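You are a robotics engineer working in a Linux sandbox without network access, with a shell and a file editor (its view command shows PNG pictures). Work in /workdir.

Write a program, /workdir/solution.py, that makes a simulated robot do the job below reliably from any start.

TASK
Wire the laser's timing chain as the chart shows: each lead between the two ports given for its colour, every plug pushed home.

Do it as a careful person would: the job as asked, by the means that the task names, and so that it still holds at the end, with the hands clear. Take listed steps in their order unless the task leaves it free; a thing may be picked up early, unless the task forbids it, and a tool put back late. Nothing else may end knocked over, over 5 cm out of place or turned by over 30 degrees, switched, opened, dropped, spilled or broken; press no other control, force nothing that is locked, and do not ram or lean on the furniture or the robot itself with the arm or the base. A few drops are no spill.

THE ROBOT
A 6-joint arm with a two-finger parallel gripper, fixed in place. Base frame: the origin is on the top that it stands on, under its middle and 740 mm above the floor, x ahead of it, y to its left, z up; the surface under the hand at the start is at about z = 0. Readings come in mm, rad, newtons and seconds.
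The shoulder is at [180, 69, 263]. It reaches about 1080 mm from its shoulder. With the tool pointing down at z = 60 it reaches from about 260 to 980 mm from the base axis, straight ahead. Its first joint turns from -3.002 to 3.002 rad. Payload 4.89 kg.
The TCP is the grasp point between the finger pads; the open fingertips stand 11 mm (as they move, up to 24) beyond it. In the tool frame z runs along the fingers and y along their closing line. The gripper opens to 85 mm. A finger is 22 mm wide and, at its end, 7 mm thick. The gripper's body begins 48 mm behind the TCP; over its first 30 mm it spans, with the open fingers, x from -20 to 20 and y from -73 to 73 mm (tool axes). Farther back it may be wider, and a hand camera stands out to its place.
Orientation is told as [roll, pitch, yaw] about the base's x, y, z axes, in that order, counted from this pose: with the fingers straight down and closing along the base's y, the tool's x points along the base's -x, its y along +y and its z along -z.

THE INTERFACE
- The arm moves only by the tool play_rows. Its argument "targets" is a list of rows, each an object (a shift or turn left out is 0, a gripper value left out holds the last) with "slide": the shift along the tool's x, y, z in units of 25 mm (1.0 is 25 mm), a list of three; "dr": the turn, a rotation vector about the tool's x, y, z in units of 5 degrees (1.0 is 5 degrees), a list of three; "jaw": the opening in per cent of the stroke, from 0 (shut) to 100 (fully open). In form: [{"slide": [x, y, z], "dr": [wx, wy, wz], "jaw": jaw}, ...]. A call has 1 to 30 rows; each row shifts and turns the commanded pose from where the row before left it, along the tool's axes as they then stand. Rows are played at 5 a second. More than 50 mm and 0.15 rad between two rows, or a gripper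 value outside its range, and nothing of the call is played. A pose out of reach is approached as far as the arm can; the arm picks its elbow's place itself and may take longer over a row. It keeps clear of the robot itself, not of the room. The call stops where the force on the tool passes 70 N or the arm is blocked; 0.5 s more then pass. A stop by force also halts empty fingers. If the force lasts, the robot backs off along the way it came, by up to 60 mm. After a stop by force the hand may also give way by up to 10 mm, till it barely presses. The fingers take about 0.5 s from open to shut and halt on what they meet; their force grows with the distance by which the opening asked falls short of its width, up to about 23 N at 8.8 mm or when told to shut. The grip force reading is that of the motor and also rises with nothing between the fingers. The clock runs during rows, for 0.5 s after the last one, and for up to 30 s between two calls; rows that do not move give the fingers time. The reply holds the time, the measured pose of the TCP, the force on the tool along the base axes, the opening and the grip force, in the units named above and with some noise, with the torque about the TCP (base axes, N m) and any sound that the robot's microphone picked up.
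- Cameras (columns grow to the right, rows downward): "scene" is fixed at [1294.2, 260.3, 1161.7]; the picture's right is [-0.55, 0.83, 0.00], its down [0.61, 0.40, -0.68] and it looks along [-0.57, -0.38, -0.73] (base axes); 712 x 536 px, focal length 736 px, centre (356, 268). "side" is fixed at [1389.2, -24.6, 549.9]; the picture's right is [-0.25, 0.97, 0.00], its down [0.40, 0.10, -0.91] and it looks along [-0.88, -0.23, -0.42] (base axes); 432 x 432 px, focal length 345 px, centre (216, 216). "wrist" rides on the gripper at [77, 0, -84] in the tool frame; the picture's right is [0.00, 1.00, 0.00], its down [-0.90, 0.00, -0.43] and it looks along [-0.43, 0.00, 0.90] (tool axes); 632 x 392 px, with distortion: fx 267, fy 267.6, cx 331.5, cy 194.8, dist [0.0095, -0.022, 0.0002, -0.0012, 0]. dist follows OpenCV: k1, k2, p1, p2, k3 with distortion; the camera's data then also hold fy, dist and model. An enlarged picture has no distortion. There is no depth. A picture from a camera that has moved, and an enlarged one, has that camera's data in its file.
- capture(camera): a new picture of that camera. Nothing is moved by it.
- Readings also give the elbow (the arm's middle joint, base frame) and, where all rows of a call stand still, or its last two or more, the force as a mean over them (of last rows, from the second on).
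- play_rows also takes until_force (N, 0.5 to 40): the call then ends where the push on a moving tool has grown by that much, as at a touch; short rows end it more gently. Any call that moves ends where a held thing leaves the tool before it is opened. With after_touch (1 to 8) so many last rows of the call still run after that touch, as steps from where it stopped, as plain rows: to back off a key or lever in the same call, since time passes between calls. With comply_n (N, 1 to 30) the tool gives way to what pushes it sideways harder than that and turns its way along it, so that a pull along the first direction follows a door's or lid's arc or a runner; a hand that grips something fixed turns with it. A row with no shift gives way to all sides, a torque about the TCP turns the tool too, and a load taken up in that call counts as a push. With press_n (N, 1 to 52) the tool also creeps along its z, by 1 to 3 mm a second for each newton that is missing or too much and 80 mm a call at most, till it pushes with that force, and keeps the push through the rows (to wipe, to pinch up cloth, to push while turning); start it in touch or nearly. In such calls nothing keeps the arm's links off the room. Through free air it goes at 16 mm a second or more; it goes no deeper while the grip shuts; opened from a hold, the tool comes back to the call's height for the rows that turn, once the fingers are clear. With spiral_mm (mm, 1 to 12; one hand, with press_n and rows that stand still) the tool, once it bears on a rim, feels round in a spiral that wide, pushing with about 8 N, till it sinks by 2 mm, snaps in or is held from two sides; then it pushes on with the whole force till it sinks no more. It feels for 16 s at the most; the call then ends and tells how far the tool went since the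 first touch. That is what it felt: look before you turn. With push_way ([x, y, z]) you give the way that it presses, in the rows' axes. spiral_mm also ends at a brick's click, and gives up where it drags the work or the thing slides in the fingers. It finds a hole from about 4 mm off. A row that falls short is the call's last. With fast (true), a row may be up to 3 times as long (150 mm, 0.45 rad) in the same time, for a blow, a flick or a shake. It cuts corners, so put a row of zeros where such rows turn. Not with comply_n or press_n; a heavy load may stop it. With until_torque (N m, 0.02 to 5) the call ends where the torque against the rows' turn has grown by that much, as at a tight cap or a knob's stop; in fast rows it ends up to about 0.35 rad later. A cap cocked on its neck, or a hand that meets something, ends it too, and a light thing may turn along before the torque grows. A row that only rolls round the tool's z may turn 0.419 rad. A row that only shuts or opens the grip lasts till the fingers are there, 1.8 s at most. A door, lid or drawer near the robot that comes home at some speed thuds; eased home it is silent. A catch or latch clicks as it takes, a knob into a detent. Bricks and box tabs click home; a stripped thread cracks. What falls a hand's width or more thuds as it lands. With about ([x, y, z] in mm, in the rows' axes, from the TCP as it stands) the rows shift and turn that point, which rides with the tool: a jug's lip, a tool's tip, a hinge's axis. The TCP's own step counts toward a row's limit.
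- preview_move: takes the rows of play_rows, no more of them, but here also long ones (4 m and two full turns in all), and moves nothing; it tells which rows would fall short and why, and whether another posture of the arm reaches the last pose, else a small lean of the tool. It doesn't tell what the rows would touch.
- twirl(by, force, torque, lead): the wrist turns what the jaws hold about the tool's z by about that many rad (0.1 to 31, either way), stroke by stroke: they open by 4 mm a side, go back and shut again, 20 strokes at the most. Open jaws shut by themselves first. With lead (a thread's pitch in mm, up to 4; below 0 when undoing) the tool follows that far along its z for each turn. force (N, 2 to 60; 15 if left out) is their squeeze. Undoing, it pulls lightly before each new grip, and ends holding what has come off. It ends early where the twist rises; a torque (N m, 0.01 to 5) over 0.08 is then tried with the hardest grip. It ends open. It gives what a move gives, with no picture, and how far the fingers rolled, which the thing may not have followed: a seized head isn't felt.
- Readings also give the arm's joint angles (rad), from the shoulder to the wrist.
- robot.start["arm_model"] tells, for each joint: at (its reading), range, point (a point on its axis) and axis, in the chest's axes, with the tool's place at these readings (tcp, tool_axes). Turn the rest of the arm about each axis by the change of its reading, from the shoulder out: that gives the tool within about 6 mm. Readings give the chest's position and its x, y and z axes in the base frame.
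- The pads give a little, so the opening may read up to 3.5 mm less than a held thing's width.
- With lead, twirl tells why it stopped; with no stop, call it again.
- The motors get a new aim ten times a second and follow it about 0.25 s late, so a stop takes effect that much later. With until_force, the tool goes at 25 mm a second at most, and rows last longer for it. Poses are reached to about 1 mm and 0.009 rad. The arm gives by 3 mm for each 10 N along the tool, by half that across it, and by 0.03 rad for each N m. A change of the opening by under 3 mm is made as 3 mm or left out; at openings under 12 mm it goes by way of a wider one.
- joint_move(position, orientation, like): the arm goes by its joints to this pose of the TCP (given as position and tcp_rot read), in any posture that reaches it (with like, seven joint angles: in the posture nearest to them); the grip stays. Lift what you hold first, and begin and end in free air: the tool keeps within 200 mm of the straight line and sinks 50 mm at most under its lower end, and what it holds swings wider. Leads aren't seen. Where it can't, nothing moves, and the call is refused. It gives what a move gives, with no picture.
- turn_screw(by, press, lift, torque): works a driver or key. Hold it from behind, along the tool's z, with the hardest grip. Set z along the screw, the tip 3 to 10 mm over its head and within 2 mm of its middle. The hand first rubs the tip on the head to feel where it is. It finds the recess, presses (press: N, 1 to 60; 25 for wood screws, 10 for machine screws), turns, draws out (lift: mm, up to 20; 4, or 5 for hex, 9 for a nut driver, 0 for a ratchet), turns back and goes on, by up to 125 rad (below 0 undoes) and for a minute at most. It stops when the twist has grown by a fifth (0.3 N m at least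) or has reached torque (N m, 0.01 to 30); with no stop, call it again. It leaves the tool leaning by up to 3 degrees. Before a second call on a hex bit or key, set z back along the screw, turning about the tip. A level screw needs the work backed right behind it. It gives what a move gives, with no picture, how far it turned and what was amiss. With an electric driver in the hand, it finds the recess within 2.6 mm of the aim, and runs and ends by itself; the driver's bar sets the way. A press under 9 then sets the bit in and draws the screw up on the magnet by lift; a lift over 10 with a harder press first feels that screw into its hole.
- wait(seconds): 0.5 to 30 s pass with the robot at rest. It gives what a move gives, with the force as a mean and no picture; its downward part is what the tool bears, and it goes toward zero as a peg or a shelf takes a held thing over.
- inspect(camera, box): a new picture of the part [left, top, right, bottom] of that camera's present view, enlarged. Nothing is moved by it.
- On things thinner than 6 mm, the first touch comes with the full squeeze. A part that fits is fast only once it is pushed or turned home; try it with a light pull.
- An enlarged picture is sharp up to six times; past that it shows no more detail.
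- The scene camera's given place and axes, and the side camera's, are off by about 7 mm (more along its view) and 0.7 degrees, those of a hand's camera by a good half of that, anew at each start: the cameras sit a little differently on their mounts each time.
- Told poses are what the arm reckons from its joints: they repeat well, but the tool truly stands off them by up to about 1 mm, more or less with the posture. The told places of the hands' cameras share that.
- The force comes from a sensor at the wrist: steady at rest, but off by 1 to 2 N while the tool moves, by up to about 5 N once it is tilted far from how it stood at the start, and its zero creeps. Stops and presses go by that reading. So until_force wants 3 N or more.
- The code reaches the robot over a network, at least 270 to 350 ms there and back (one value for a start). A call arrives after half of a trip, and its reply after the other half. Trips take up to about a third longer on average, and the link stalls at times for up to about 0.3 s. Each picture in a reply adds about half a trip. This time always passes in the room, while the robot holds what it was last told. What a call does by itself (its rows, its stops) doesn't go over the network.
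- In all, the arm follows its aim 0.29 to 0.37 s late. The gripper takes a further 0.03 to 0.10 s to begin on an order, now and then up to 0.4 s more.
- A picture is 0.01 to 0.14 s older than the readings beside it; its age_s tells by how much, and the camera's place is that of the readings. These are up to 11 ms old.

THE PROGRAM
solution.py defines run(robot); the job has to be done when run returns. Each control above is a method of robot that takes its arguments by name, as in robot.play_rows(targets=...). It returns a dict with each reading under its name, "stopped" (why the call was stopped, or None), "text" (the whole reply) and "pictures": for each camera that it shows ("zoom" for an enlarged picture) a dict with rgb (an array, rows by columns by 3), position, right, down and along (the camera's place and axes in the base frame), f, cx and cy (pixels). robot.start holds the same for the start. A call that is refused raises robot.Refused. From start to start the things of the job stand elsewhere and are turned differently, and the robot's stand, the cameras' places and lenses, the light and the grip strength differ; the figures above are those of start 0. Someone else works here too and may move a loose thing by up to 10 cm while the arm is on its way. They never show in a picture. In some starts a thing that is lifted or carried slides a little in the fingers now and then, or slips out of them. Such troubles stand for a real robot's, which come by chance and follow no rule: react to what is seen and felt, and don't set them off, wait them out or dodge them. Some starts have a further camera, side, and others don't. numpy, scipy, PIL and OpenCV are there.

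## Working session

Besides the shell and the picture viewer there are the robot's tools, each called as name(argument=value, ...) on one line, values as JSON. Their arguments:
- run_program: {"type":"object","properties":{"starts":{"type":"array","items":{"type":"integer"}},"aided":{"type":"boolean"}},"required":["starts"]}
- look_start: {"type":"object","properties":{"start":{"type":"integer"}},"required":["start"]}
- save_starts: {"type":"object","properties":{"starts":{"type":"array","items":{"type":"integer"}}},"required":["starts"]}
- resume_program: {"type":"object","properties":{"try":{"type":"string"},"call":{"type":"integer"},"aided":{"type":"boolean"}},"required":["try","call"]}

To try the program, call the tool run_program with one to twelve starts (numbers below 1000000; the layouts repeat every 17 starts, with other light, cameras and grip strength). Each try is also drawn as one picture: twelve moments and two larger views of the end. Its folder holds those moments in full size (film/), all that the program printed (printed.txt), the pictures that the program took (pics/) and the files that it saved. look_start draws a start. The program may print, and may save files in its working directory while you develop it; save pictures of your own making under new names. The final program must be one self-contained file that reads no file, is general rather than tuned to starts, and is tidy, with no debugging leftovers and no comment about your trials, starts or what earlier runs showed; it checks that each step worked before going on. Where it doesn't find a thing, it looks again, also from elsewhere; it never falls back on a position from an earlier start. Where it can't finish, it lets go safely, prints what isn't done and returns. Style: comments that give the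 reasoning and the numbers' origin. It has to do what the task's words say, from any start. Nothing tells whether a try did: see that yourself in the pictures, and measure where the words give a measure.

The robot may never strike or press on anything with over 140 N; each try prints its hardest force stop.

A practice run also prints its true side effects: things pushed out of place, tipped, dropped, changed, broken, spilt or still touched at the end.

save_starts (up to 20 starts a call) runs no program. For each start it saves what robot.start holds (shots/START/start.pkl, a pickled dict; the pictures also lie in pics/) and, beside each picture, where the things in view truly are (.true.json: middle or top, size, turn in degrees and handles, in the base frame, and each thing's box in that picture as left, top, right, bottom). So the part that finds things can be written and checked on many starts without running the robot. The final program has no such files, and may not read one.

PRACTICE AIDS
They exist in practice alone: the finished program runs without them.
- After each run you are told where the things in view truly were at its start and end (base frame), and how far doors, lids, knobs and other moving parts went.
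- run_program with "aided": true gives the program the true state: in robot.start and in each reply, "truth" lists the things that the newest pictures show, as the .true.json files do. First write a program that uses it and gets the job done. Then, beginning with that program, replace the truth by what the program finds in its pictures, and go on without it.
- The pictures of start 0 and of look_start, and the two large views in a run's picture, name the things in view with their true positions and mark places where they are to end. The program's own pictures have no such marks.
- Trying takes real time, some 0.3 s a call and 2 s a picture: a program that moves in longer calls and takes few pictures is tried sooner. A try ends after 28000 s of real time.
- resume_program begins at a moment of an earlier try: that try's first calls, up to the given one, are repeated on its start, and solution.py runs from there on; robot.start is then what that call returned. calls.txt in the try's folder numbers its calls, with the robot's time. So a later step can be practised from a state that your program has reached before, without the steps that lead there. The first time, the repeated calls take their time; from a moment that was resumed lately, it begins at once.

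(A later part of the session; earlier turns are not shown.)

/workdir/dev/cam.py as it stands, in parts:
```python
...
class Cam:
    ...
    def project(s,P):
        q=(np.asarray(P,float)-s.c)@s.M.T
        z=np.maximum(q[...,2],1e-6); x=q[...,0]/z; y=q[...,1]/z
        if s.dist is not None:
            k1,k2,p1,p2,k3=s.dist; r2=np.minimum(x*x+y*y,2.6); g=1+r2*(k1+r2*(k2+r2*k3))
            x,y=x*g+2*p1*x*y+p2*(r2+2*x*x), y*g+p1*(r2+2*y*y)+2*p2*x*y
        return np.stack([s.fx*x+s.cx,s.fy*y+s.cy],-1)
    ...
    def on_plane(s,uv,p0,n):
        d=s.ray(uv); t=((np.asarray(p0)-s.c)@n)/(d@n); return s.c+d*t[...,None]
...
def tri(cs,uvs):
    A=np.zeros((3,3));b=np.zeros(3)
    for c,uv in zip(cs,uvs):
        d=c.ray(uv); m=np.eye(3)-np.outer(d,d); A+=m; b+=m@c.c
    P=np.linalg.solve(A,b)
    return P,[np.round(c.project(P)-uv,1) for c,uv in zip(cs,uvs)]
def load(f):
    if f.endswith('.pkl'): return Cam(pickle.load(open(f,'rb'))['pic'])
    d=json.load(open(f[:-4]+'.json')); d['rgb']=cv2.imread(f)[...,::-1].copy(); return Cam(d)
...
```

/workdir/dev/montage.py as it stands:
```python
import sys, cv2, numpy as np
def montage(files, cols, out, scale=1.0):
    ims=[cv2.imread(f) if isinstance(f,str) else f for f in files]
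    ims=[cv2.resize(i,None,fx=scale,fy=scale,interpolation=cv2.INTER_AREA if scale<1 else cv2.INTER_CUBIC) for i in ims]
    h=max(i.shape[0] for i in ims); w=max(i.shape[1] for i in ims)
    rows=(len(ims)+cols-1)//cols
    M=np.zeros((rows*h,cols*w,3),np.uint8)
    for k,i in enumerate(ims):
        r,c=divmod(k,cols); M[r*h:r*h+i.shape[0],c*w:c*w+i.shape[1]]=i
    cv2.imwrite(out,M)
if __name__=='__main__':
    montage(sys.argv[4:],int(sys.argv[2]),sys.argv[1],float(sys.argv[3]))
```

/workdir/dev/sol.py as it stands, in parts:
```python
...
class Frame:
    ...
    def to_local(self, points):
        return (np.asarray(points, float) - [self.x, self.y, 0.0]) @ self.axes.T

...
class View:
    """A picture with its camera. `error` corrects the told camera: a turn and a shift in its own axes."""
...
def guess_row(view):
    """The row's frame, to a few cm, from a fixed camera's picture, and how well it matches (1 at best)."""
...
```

View /workdir/start0/pics/000_scene.png

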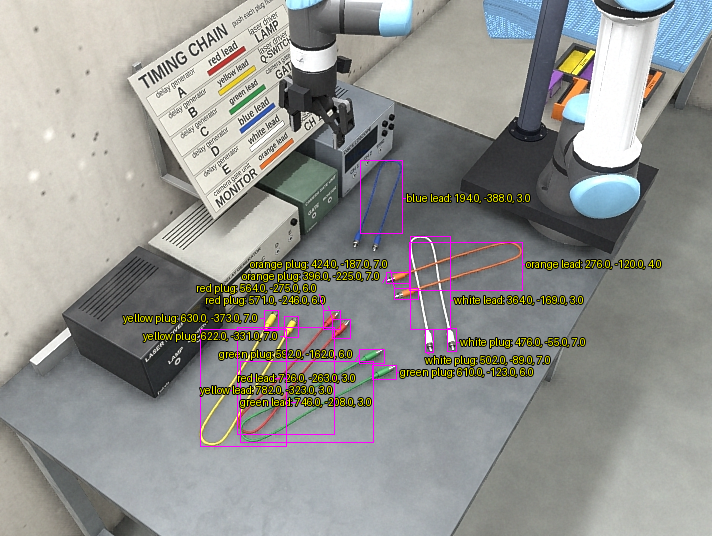

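```bash
cd /workdir; ls shots/0 shots/0/pics; python3 dev/montage.py dev/m1.png 4 0.6 $(for i in 0 1 2 3 4 5 6 7; do ls shots/$i/pics/*scene.png | head -1; done); python3 dev/montage.py dev/m2.png 3 0.7 $(for i in 8 9 10 11 12 13 14 15 16; do ls shots/$i/pics/*scene.png | head -1; done); python3 -c "
import pickle
s=pickle.load(open('shots/0/start.pkl','rb'))
print({k:v for k,v in s.items() if k!='pictures' and k!='text'})"
```

```text
shots/0:
pics
start.pkl

shots/0/pics:
000_scene.json
000_scene.png
000_scene.true.json
000_side.json
000_side.png
000_side.true.json
000_wrist.json
000_wrist.png
000_wrist.true.json
{'stopped': None, 'clock': 0.0, 'position': [436.3, -387.5, 333.5], 'tcp_rot': [0.0, 0.002, 0.0], 'ft_force': [0.0, 0.0, 0.0], 'ft_torque': [0.0, 0.0, 0.0], 'grip_width': 85.1, 'gripper_force': 0.1, 'joint angles': [-1.051, 0.112, 0.0, 1.744, 1.855, 1.573, -1.051], 'elbow': [89.1, -37.0, 684.9], 'chest position': [-0.1, -0.2, 263.0], 'chest axes': [[1.0, 0.0, 0.0], [0.0, 1.0, 0.0], [0.0, 0.0, 1.0]], 'arm_model': {'at': [-1.04999, 0.11083, 0.0, 1.74411, 1.85511, 1.57237, -1.05051], 'range': [[-2.96706, 2.96706], [-1.65806, 1.95477], [0.0, 0.0], [0.03491, 2.86234], [-1.15192, 4.76475], [-2.96706, 2.96706], [-3.05433, 3.05433]], 'point': [[60.0, 0.0, 0.0], [179.7, 68.7, 0.0], [179.7, 68.7, 0.0], [89.5, -37.3, 422.4], [276.7, -363.7, 312.5], [386.9, -300.5, 312.5], [436.5, -387.3, 212.5]], 'axis': [[0.0, 0.0, 1.0], [0.8674, 0.4976, 0.0], [0.0, 0.0, 0.0], [0.8674, 0.4976, 0.0], [-0.8674, -0.4976, 0.0], [-0.4976, 0.8674, -0.0002], [-0.0012, -0.0009, -1.0]], 'slides': [False, False, False, False, False, False, False], 'tcp': [436.3, -387.5, 70.5], 'tool_axes': [[-1.0, -0.0005, 0.0012], [-0.0005, 1.0, -0.0009], [-0.0012, -0.0009, -1.0]]}}
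```

View /workdir/dev/m1.png

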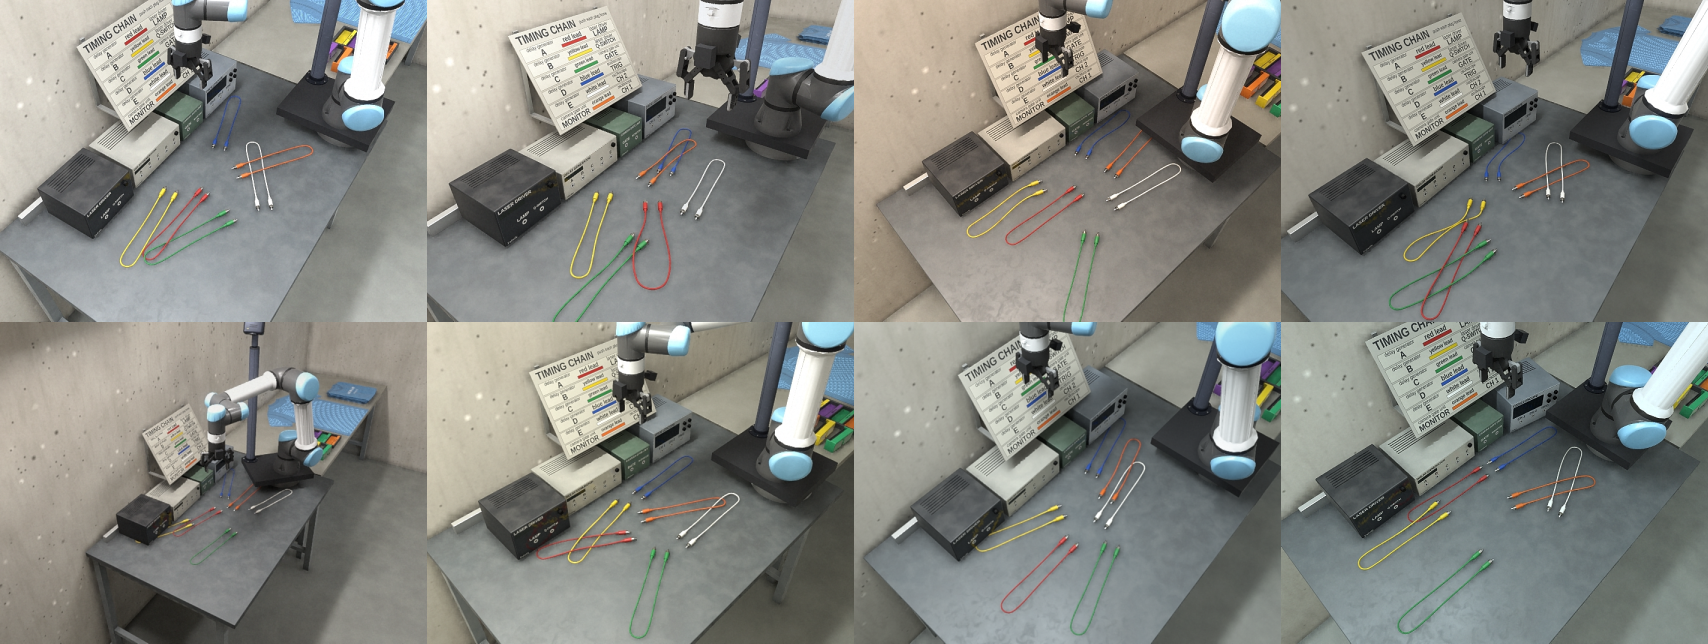

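View /workdir/dev/m2.png

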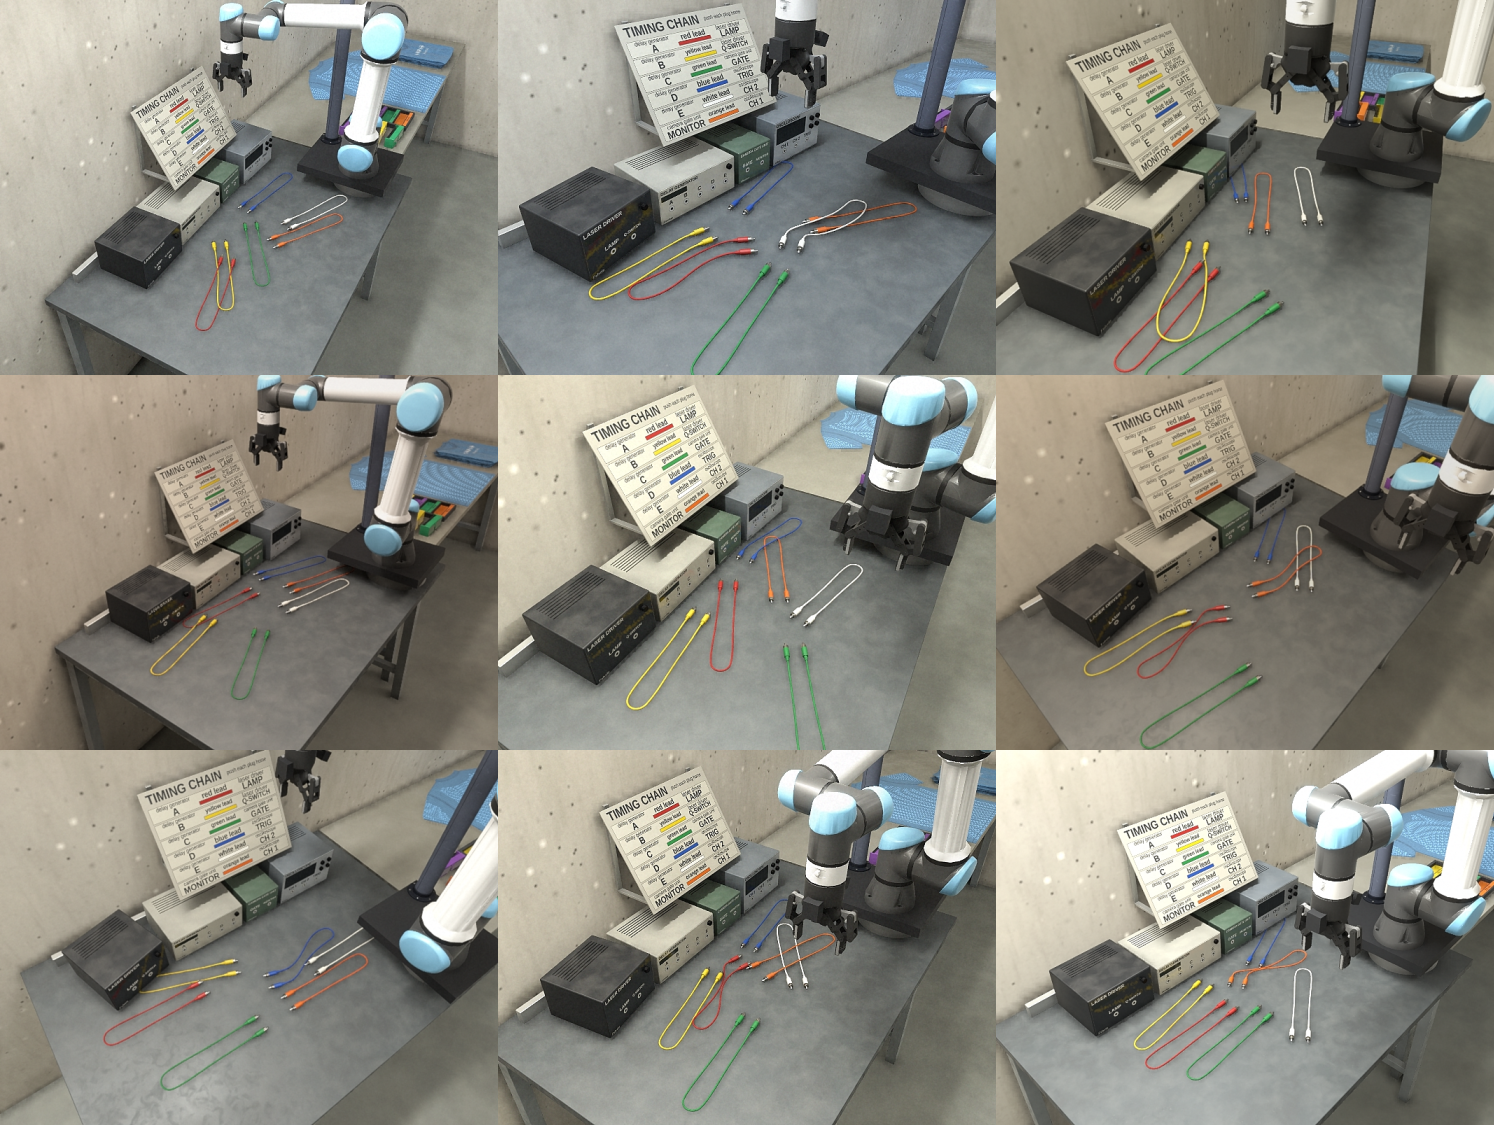

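save_starts(starts=[17,19,21,24,34,36,38,41])

```text
shots/17: start.pkl, pics/000_scene.true.json, pics/000_wrist.true.json, pics/000_side.true.json
shots/19: start.pkl, pics/000_scene.true.json, pics/000_wrist.true.json, pics/000_side.true.json
shots/21: start.pkl, pics/000_scene.true.json, pics/000_wrist.true.json, pics/000_side.true.json
shots/24: start.pkl, pics/000_scene.true.json, pics/000_wrist.true.json, pics/000_side.true.json
shots/34: start.pkl, pics/000_scene.true.json, pics/000_wrist.true.json, pics/000_side.true.json
shots/36: start.pkl, pics/000_scene.true.json, pics/000_wrist.true.json, pics/000_side.true.json
shots/38: start.pkl, pics/000_scene.true.json, pics/000_wrist.true.json, pics/000_side.true.json
shots/41: start.pkl, pics/000_scene.true.json, pics/000_wrist.true.json, pics/000_side.true.json
```

```bash
cd /workdir; cat > dev/t7.py <<'E'
import sys; sys.path.insert(0,'dev')
from sol import *
import pickle, glob, os
for s in sorted(map(int,os.listdir('shots')), key=lambda s:(s%17,s)):
    st=pickle.load(open(f'shots/{s}/start.pkl','rb'))
    r,sc=guess_row(View(st['pictures']['scene']))
    print(s,s%17,round(r.x),round(r.y),round(math.degrees(r.turn)),round(sc,2),'base at',r.to_local([0,0,0]).round()[:2],list(st['pictures']),st['position'])
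E
python3 dev/t7.py
```

```text
0 0 522 -484 0 0.9 base at [-523.  483.] ['scene', 'wrist', 'side'] [436.3, -387.5, 333.5]
17 0 535 -468 1 0.74 base at [-528.  476.] ['scene', 'wrist', 'side'] [522.0, -179.5, 330.3]
34 0 571 -447 0 0.92 base at [-569.  449.] ['scene', 'wrist', 'side'] [424.9, -169.2, 357.4]
1 1 520 -418 0 0.91 base at [-523.  413.] ['scene', 'wrist', 'side'] [558.8, -40.3, 391.2]
2 2 482 -381 -3 0.87 base at [-504.  352.] ['scene', 'wrist', 'side'] [395.0, -376.8, 382.6]
19 2 500 -377 -4 0.85 base at [-527.  338.] ['scene', 'wrist', 'side'] [491.5, -127.3, 364.5]
36 2 500 -372 -5 0.86 base at [-529.  328.] ['scene', 'wrist', 'side'] [390.1, -361.7, 325.6]
3 3 548 -459 -3 0.88 base at [-571.  430.] ['scene', 'wrist', 'side'] [306.0, -354.0, 360.7]
4 4 191 -575 -48 0.74 base at [-555.  244.] ['scene', 'wrist', 'side'] [414.2, -494.3, 397.0]
21 4 175 -600 -48 0.89 base at [-561.  277.] ['scene', 'wrist', 'side'] [4.7, -603.7, 371.0]
38 4 147 -616 -47 0.85 base at [-549.  315.] ['scene', 'wrist', 'side'] [620.3, 98.0, 353.2]
5 5 537 -418 2 0.87 base at [-526.  432.] ['scene', 'wrist', 'side'] [436.2, -329.6, 340.3]
6 6 534 -446 -1 0.82 base at [-538.  441.] ['scene', 'wrist', 'side'] [440.2, -466.2, 378.6]
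7 7 556 -323 -6 0.84 base at [-586.  264.] ['scene', 'wrist', 'side'] [437.8, -186.4, 389.2]
24 7 547 -344 -8 0.81 base at [-589.  265.] ['scene', 'wrist', 'side'] [453.2, -170.6, 338.0]
41 7 576 -335 -7 0.86 base at [-615.  259.] ['scene', 'wrist', 'side'] [498.4, 267.9, 357.2]
8 8 585 -396 -3 0.87 base at [-603.  369.] ['scene', 'wrist', 'side'] [265.8, -437.9, 408.2]
9 9 513 -489 3 0.86 base at [-483.  519.] ['scene', 'wrist', 'side'] [470.2, -239.4, 340.0]
10 10 568 -466 -6 0.72 base at [-614.  404.] ['scene', 'wrist', 'side'] [583.8, -159.4, 397.9]
11 11 516 -436 -3 0.78 base at [-537.  410.] ['scene', 'wrist', 'side'] [239.4, -428.2, 413.7]
12 12 553 -478 -5 0.84 base at [-594.  427.] ['scene', 'wrist', 'side'] [552.3, -9.6, 319.2]
13 13 559 -433 -3 0.91 base at [-578.  407.] ['scene', 'wrist', 'side'] [461.8, 177.9, 415.3]
14 14 564 -452 -1 0.92 base at [-568.  447.] ['scene', 'wrist', 'side'] [244.3, -465.7, 396.4]
15 15 530 -422 3 0.91 base at [-505.  452.] ['scene', 'wrist', 'side'] [645.5, 37.8, 335.6]
16 16 540 -413 0 0.84 base at [-542.  411.] ['scene', 'wrist', 'side'] [589.1, 84.6, 372.0]
```

```bash
cd /workdir; python3 dev/montage.py dev/m1.png 3 1.0 runs/007_start4/pics/069_wrist.png runs/007_start4/pics/073_wrist.png runs/007_start4/pics/077_wrist.png runs/007_start2/pics/046_wrist.png runs/007_start2/pics/050_wrist.png shots/7/pics/000_scene.png; cat dev/cam.py; cat runs/007_start4/printed.txt
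```

```text
import numpy as np, cv2, pickle, json
np.set_printoptions(precision=2,suppress=True,linewidth=200)
class Cam:
    def __init__(s,pic):
        s.rgb=pic.get('rgb'); s.c=np.array(pic['position'],float)
        M=np.array([pic['right'],pic['down'],pic['along']],float)
        u,_,vt=np.linalg.svd(M); s.M=u@vt
        s.fx=pic['f']; s.fy=pic.get('fy',pic['f']); s.cx=pic['cx']; s.cy=pic['cy']
        s.dist=np.array(pic['dist'],float) if pic.get('dist') is not None else None
    def project(s,P):
        q=(np.asarray(P,float)-s.c)@s.M.T
        z=np.maximum(q[...,2],1e-6); x=q[...,0]/z; y=q[...,1]/z
        if s.dist is not None:
            k1,k2,p1,p2,k3=s.dist; r2=np.minimum(x*x+y*y,2.6); g=1+r2*(k1+r2*(k2+r2*k3))
            x,y=x*g+2*p1*x*y+p2*(r2+2*x*x), y*g+p1*(r2+2*y*y)+2*p2*x*y
        return np.stack([s.fx*x+s.cx,s.fy*y+s.cy],-1)
    def ray(s,uv):
        uv=np.asarray(uv,float); x0=(uv[...,0]-s.cx)/s.fx; y0=(uv[...,1]-s.cy)/s.fy; x,y=x0,y0
        if s.dist is not None:
            k1,k2,p1,p2,k3=s.dist
            for _ in range(20):
                r2=x*x+y*y; g=1+r2*(k1+r2*(k2+r2*k3))
                x,y=(x0-2*p1*x*y-p2*(r2+2*x*x))/g,(y0-p1*(r2+2*y*y)-2*p2*x*y)/g
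        d=np.stack([x,y,np.ones_like(x)],-1)@s.M
        return d/np.linalg.norm(d,axis=-1,keepdims=True)
    def on_plane(s,uv,p0,n):
        d=s.ray(uv); t=((np.asarray(p0)-s.c)@n)/(d@n); return s.c+d*t[...,None]
    def ortho(s,o,eu,ev,nu,nv):
        i,j=np.meshgrid(np.arange(nu),np.arange(nv))
        P=np.asarray(o)+i[...,None]*np.asarray(eu)+j[...,None]*np.asarray(ev)
        uv=s.project(P).astype(np.float32)
        return cv2.remap(s.rgb,uv[...,0],uv[...,1],cv2.INTER_LINEAR)
def tri(cs,uvs):
    A=np.zeros((3,3));b=np.zeros(3)
    for c,uv in zip(cs,uvs):
        d=c.ray(uv); m=np.eye(3)-np.outer(d,d); A+=m; b+=m@c.c
    P=np.linalg.solve(A,b)
    return P,[np.round(c.project(P)-uv,1) for c,uv in zip(cs,uvs)]
def load(f):
    if f.endswith('.pkl'): return Cam(pickle.load(open(f,'rb'))['pic'])
    d=json.load(open(f[:-4]+'.json')); d['rgb']=cv2.imread(f)[...,::-1].copy(); return Cam(d)
def save(f,rgb): cv2.imwrite(f,np.ascontiguousarray(rgb[...,::-1]))
err [-0.15  0.01  0.04] [0.25 2.93 8.85] row 170.0 -600.8 -44.95 base at [-544.71  305.15    0.  ]
True [380, -200, 200]
True [420, -100, 60]
True [200, -330, 200]
TRIG
  5 X7b c-3         X14b c-4        X28b c-19       X17b c-25       X10b c-25       OK c-25         OK c-25         OK c-38         
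 12 X42b c3         X12b c0         X31b c-11       X4b c-11        X14b c-11       OK c-11         OK c-11         OK c-24         
 18 X15b c7         X6b c3          X30b c0         X6b c0          X7b c0          OK c0           OK c0           X31b c0         
 25 X48b c10        X41b c10        X23b c10        X4b c10         X24b c10        X18b c10        X33b c10        X13b c10        
 32 X27b c10        X26b c10        X11b c10        X21b c10        X14b c10        X23b c10        X22b c10        X30b c10        
 40 X25b c11        X20b c11        X20b c11        X18b c11        X34b c11        X35b c11        X43b c11        X48b c11        
CH 2
  5 X28b c1         X6b c-4         X4b c-19        OK c-25         OK c-25         OK c-18         OK c-22         OK c-22         
 12 X23b c7         X6b c0          X7b c-11        OK c-11         OK c-11         OK c-9          OK c-8          OK c-19         
 18 X14b c9         X34b c3         X6b c0          OK c0           OK c0           OK c0           OK c1           OK c-11         
 25 X49b c10        X26b c10        X34b c10        OK c10          OK c10          OK c10          X11b c10        X26b c10        
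 32 X31b c10        X10b c10        X24b c10        OK c10          X7b c10         X10b c10        X4b c10         X14b c10        
 40 X12b c11        X34b c11        X31b c11        X17b c11        X24b c11        X21b c11        X41b c11        X47b c11        
CH 1
  5 X21b c3         X16b c-4        OK c-4          OK c-1          OK c-16         OK c-25         OK c-25         OK c-25         
 12 X18b c7         p17b c0         OK c0           OK c1           OK c-11         OK c-11         OK c-11         OK c-11         
 18 X12b c9         X13b c3         OK c1           OK c5           OK c0           OK c0           OK c0           OK c0           
 25 X33b c10        X37b c10        OK c10          OK c10          OK c10          OK c10          OK c10          OK c10          
 32 X14b c10        X23b c10        OK c10          OK c10          OK c10          OK c10          X17b c10        X27b c10        
 40 X27b c11        X16b c11        OK c11          X13b c11        X13b c11        X4b c11         X34Ab c11       X4b c11         
real 67 s, cpu 7 s
```

View /workdir/dev/m1.png

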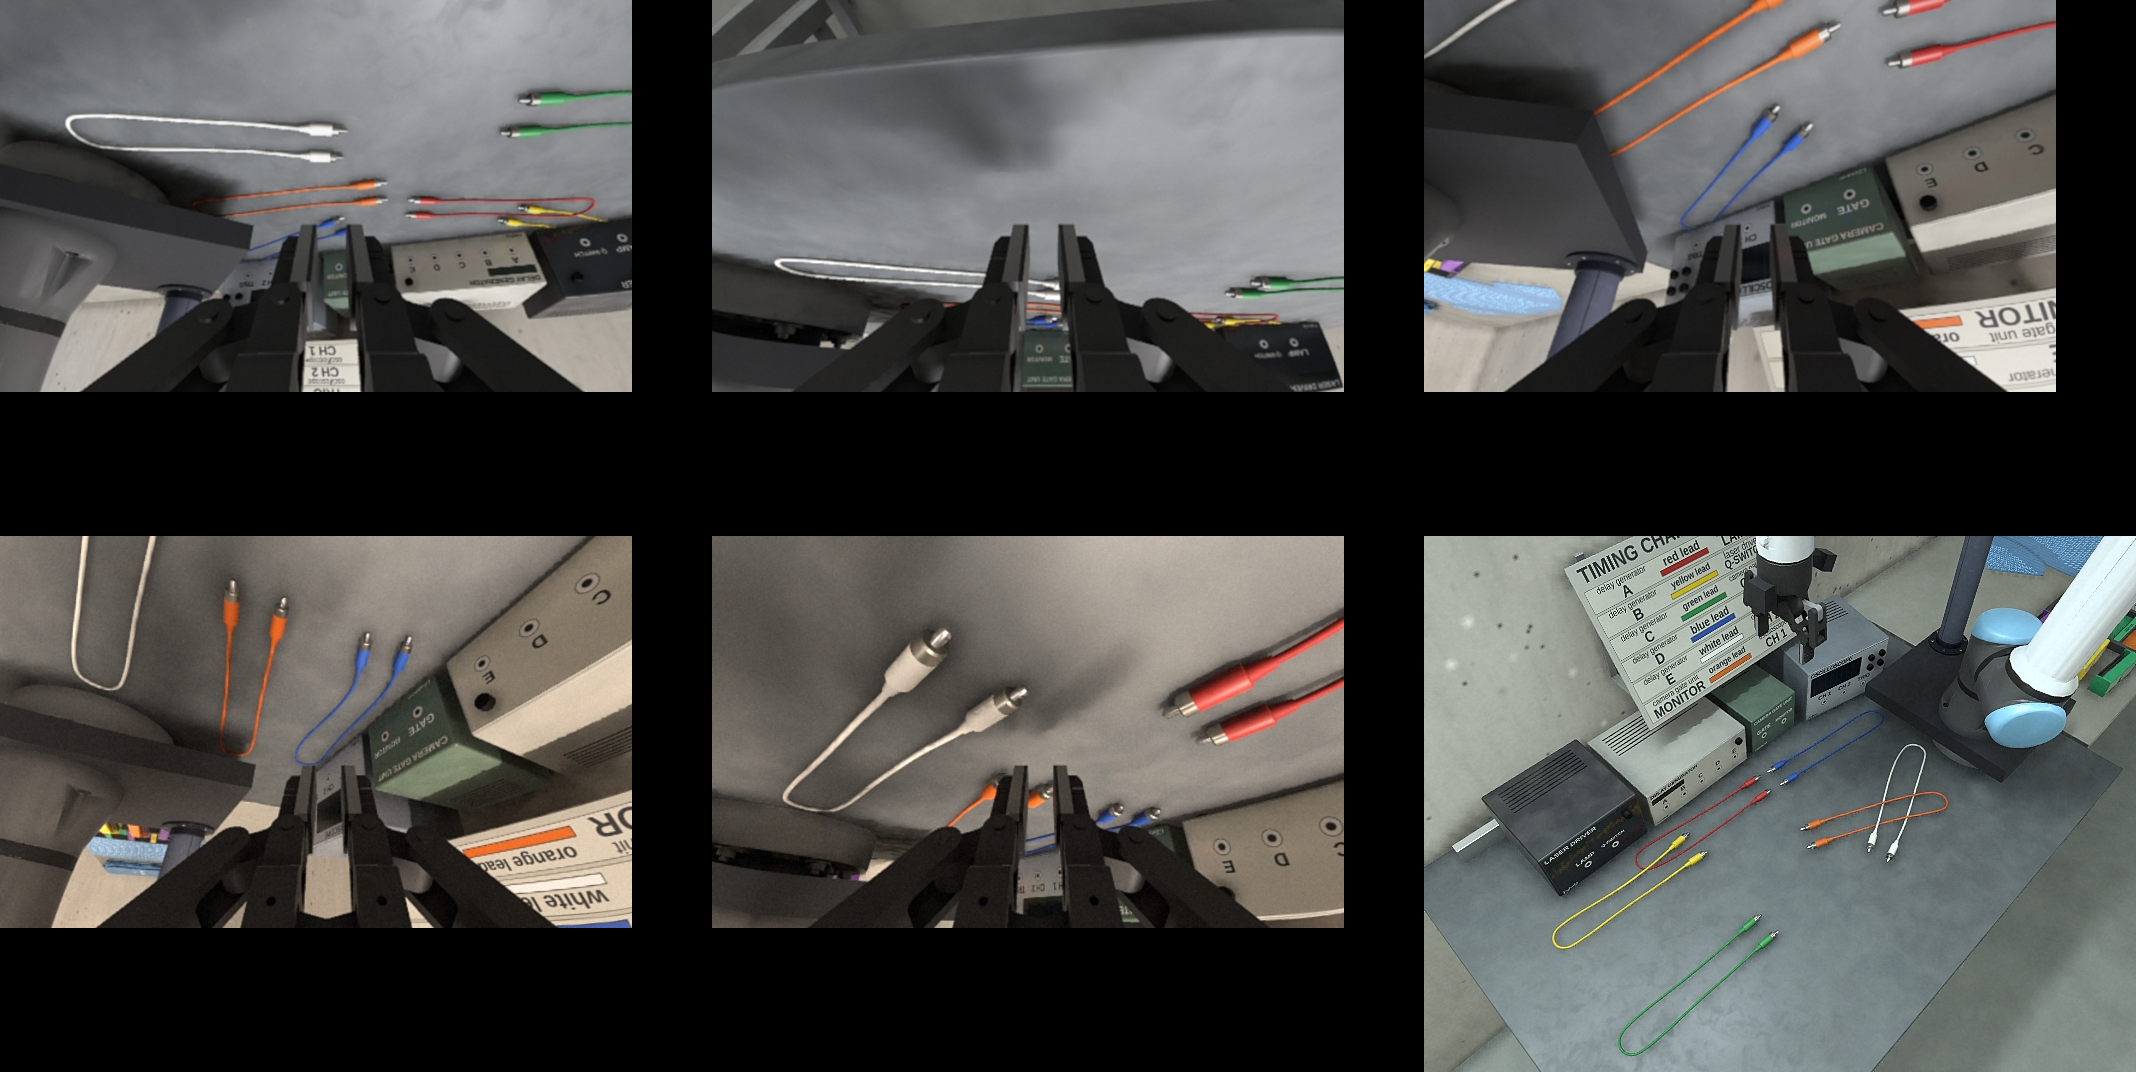

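```bash
cd /workdir; cat > dev/t8.py <<'E'
import sys; sys.path.insert(0,'dev')
from cam import *
from montage import montage
def draw(c,box,mast):
    im=cv2.resize(c.rgb[...,::-1],None,fx=2,fy=2,interpolation=cv2.INTER_CUBIC)
    im=np.clip((im/255.)**0.6*255,0,255).astype(np.uint8)
    x0,x1,y0,y1,z0,z1=box
    def line(a,b,col=(0,255,0)):
        P=np.linspace(a,b,20); 
        if (((P-c.c)@c.M[2])<20).any(): return
        uv=c.project(P)*2+.5
        cv2.polylines(im,[uv.round().astype(np.int32)],False,col,1)
    for z in (z0,z1):
        C=[(x0,y0,z),(x1,y0,z),(x1,y1,z),(x0,y1,z)]
        for i in range(4): line(C[i],C[(i+1)%4])
    mx,my,r=mast
    for a in np.linspace(0,6.28,9)[:-1]:
        line((mx+r*np.cos(a),my+r*np.sin(a),z1),(mx+r*np.cos(a),my+r*np.sin(a),z1+250),(0,0,255))
    return im
box=eval(sys.argv[1]); mast=eval(sys.argv[2])
fs=['runs/007_start4/pics/069_wrist.png','runs/007_start4/pics/077_wrist.png','runs/007_start2/pics/046_wrist.png']
ims=[draw(load(f),box,mast)[:, :800] for f in fs]
for f,(x,y) in [('shots/0/pics/000_scene.png',(800,0)),('shots/7/pics/000_scene.png',(700,0)),('shots/0/pics/000_side.png',(200,0))]:
    ims.append(draw(load(f),box,mast)[y:y+700,x:x+800])
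montage(ims,3,'dev/m1.png',0.8)
E
python3 - <<'E'
import sys; sys.path.insert(0,'/workdir/dev')
from cam import *
a=load('/workdir/runs/007_start4/pics/069_wrist.png');b=load('/workdir/runs/007_start4/pics/077_wrist.png');c=load('/workdir/runs/007_start2/pics/046_wrist.png')
print(tri([a,b,c],[np.array(p,float) for p in [(253,227),(1617-1424,112),(254,764-536)]]))
print(tri([a,b,c],[np.array(p,float) for p in [(251,249),(1601-1424,142),(252,790-536)]]))
s=load('/workdir/shots/0/pics/000_scene.png')
for p in [(462,175),(611,218),(657,160),(502,134),(528,130)]: print(s.on_plane(np.array(p,float),[0,0,100],np.array([0,0,1.])))
E
python3 dev/t8.py "(-140,150,-190,130,70,100)" "(-80,-130,25)"
```

```text
(array([ 143.45, -219.33,   61.26]), [array([ 4.2, -2.3]), array([-7.2,  7.9]), array([ 0.8, -2. ])])
(array([ 146.98, -220.43,   96.81]), [array([ 3.7, -0.5]), array([-5.9,  6.9]), array([ 0.1, -3.5])])
[ 106.41 -242.32  100.  ]
[ 57.68  84.14 100.  ]
[-185.49  103.17  100.  ]
[ -79.   -233.87  100.  ]
[-127.37 -189.1   100.  ]
```

View /workdir/dev/m1.png

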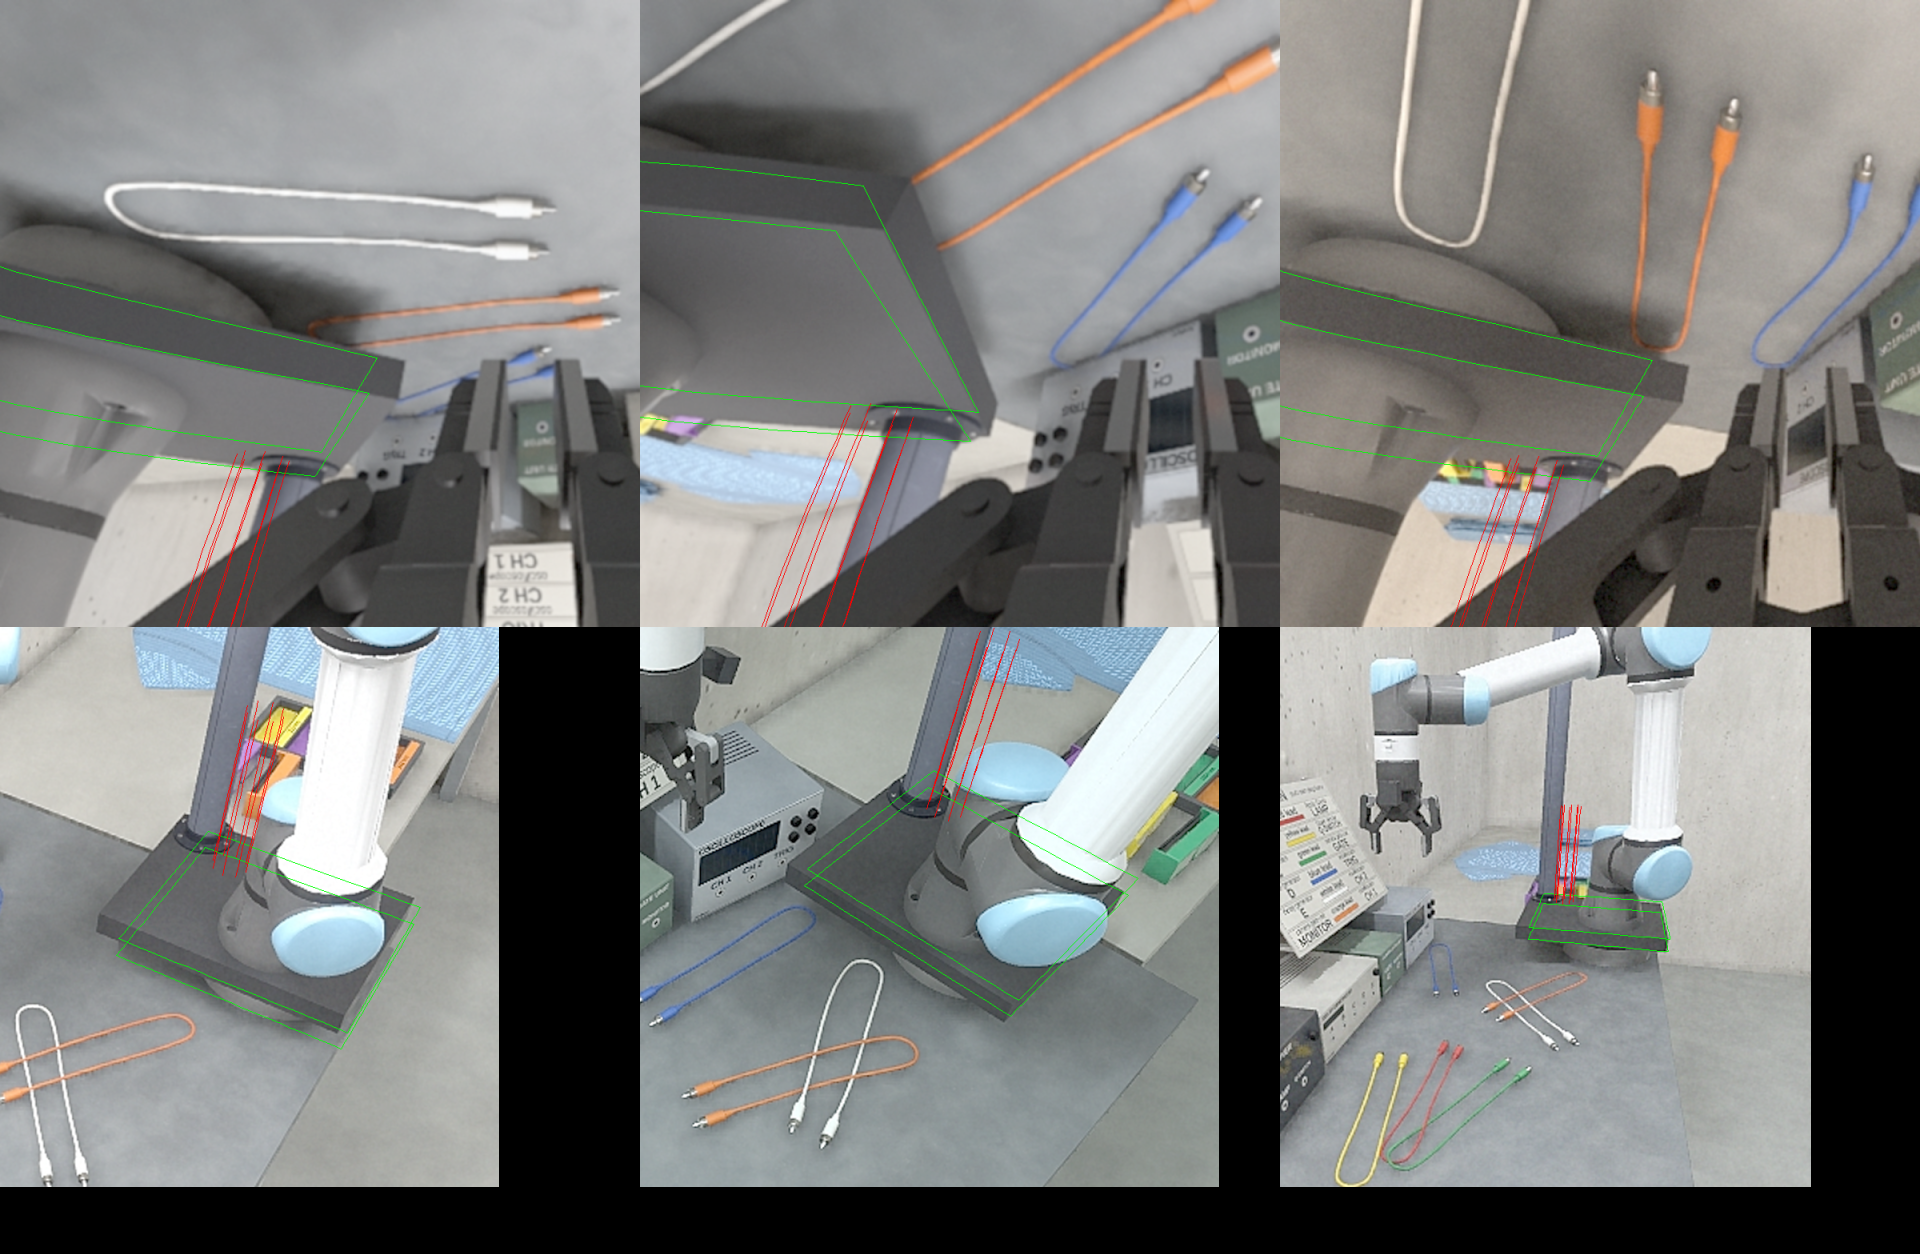

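```bash
cd /workdir; cat dev/t6.py; cat runs/007_start7/printed.txt; ls runs/007_start7/pics | grep png | tr '\n' ' '; cat runs/007_start2/printed.txt
```

```text
from sol import *
import sol, replay
np.set_printoptions(precision=2,suppress=True,linewidth=200)
r=replay.Replay('007_start7'); arm=Arm(r)
old=Bench.see_port
def sp(self,view,port,within):
    panel=self.panel(port); u,_,z=panel.to_local(self.port(port))
    rings=find_rings(view,panel,(u-within,u+within),(z-within,z+within))
    p=old(self,view,port,within); print(port,view.project(self.port(port)),rings[:2],p); return p
Bench.see_port=sp
o2=Bench.adjust
def adj(self,s):
    e,m=o2(self,s); print(e,m,self.frames); return e,m
Bench.adjust=adj
try: survey(arm)
except Exception as e: print(repr(e))
real 34 s, cpu 6 s
Traceback (most recent call last):
  File "solution.py", line 742, in run
    try: _real_run(_Recorder(robot))
         ~~~~~~~~~^^^^^^^^^^^^^^^^^^
  File "solution.py", line 694, in run
    bench=survey(arm)
  File "solution.py", line 687, in survey
    raise Unfinished(f"the ports {[port for ports in unsure for port in ports]} were not seen well")
<run_path>.Unfinished: the ports ['CH 1', 'CH 2', 'TRIG'] were not seen well
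000_scene.png 000_side.png 000_wrist.png 003_zoom.png 007_zoom.png 011_zoom.png 014_zoom.png 018_zoom.png 021_zoom.png 025_zoom.png 028_zoom.png 032_zoom.png 040_zoom.png 044_zoom.png 053_zoom.png 067_zoom.png err [-0.09  0.    0.05] [  2.61  -3.01 -17.53] row 495.8 -355.3 0.1 base at [-495.23  356.13    0.  ]
True [380, -200, 200]
True [420, -100, 60]
TRIG
  5 X34b c-3        OK c-5          OK c-19         OK c-25         OK c-25         OK c-25         OK c-25         X26b c-25       
 12 p28b c3         p7Ab c0         OK c-11         X36Ab c-11      X35b c-11       X30b c-11       X23b c-11       X34b c-11       
 18 p42b c7         p27b c3         X28Ab c0        X16b c0         X16b c0         X6b c0          X7b c0          X4b c0          
 25 X33b c10        X41b c10        X34b c10        X34b c10        X27b c10        X35b c10        X36b c10        X46b c10        
 32 X27b c10        X12b c10        X3b c10         X13b c10        X28b c10        X33b c10        X40b c10        X49b c10        
 40 X52b c11        X49b c11        X5b c11         X37b c11        X38b c11        X33b c11        X14b c11        X20b c11        
CH 2
  5 OK c1           OK c-5          OK c-19         OK c-25         OK c-25         OK c-19         OK c-22         OK c-26         
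 12 p14Ab c7        OK c0           OK c-11         OK c-11         OK c-11         OK c-9          OK c-8          X11b c-14       
 18 p5b c9          p6b c3          X4Ab c0         X12Ab c0        OK c0           OK c0           OK c2           X17b c2         
 25 X51b c10        X7b c10         X27b c10        X14b c10        X14b c10        X21b c10        X20b c10        X33b c10        
 32 X17b c10        X28b c10        X21b c10        X36b c10        X17b c10        X16b c10        X39b c10        X47b c10        
 40 X44b c11        X36b c11        X26b c11        X21b c11        X20b c11        X14b c11        X15b c11        X19b c11        
CH 1
  5 OK c2           OK c-4          OK c-4          OK c-1          OK c-16         OK c-25         OK c-25         OK c-25         
 12 OK c7           OK c0           OK c0           OK c1           OK c-11         OK c-11         OK c-11         OK c-11         
 18 p17b c9         OK c3           OK c1           OK c5           OK c0           OK c0           OK c0           X6b c0          
 25 X14b c10        p16Ab c10       OK c10          OK c10          OK c10          OK c10          X33Ab c10       X11b c10        
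 32 X30b c10        X6b c10         p6Ab c10        X5b c10         X15b c10        X8b c10         X27Ab c10       X35b c10        
 40 X31b c11        X11b c11        X7b c11         X9b c11         X37b c11        X28b c11        X16b c11        X19b c11        
real 59 s, cpu 6 s
```

```bash
cd /workdir; python3 dev/montage.py dev/m1.png 4 0.75 $(ls runs/007_start7/pics/*.png | grep -v 000_ | head -16)
```

```text
(no output)
```

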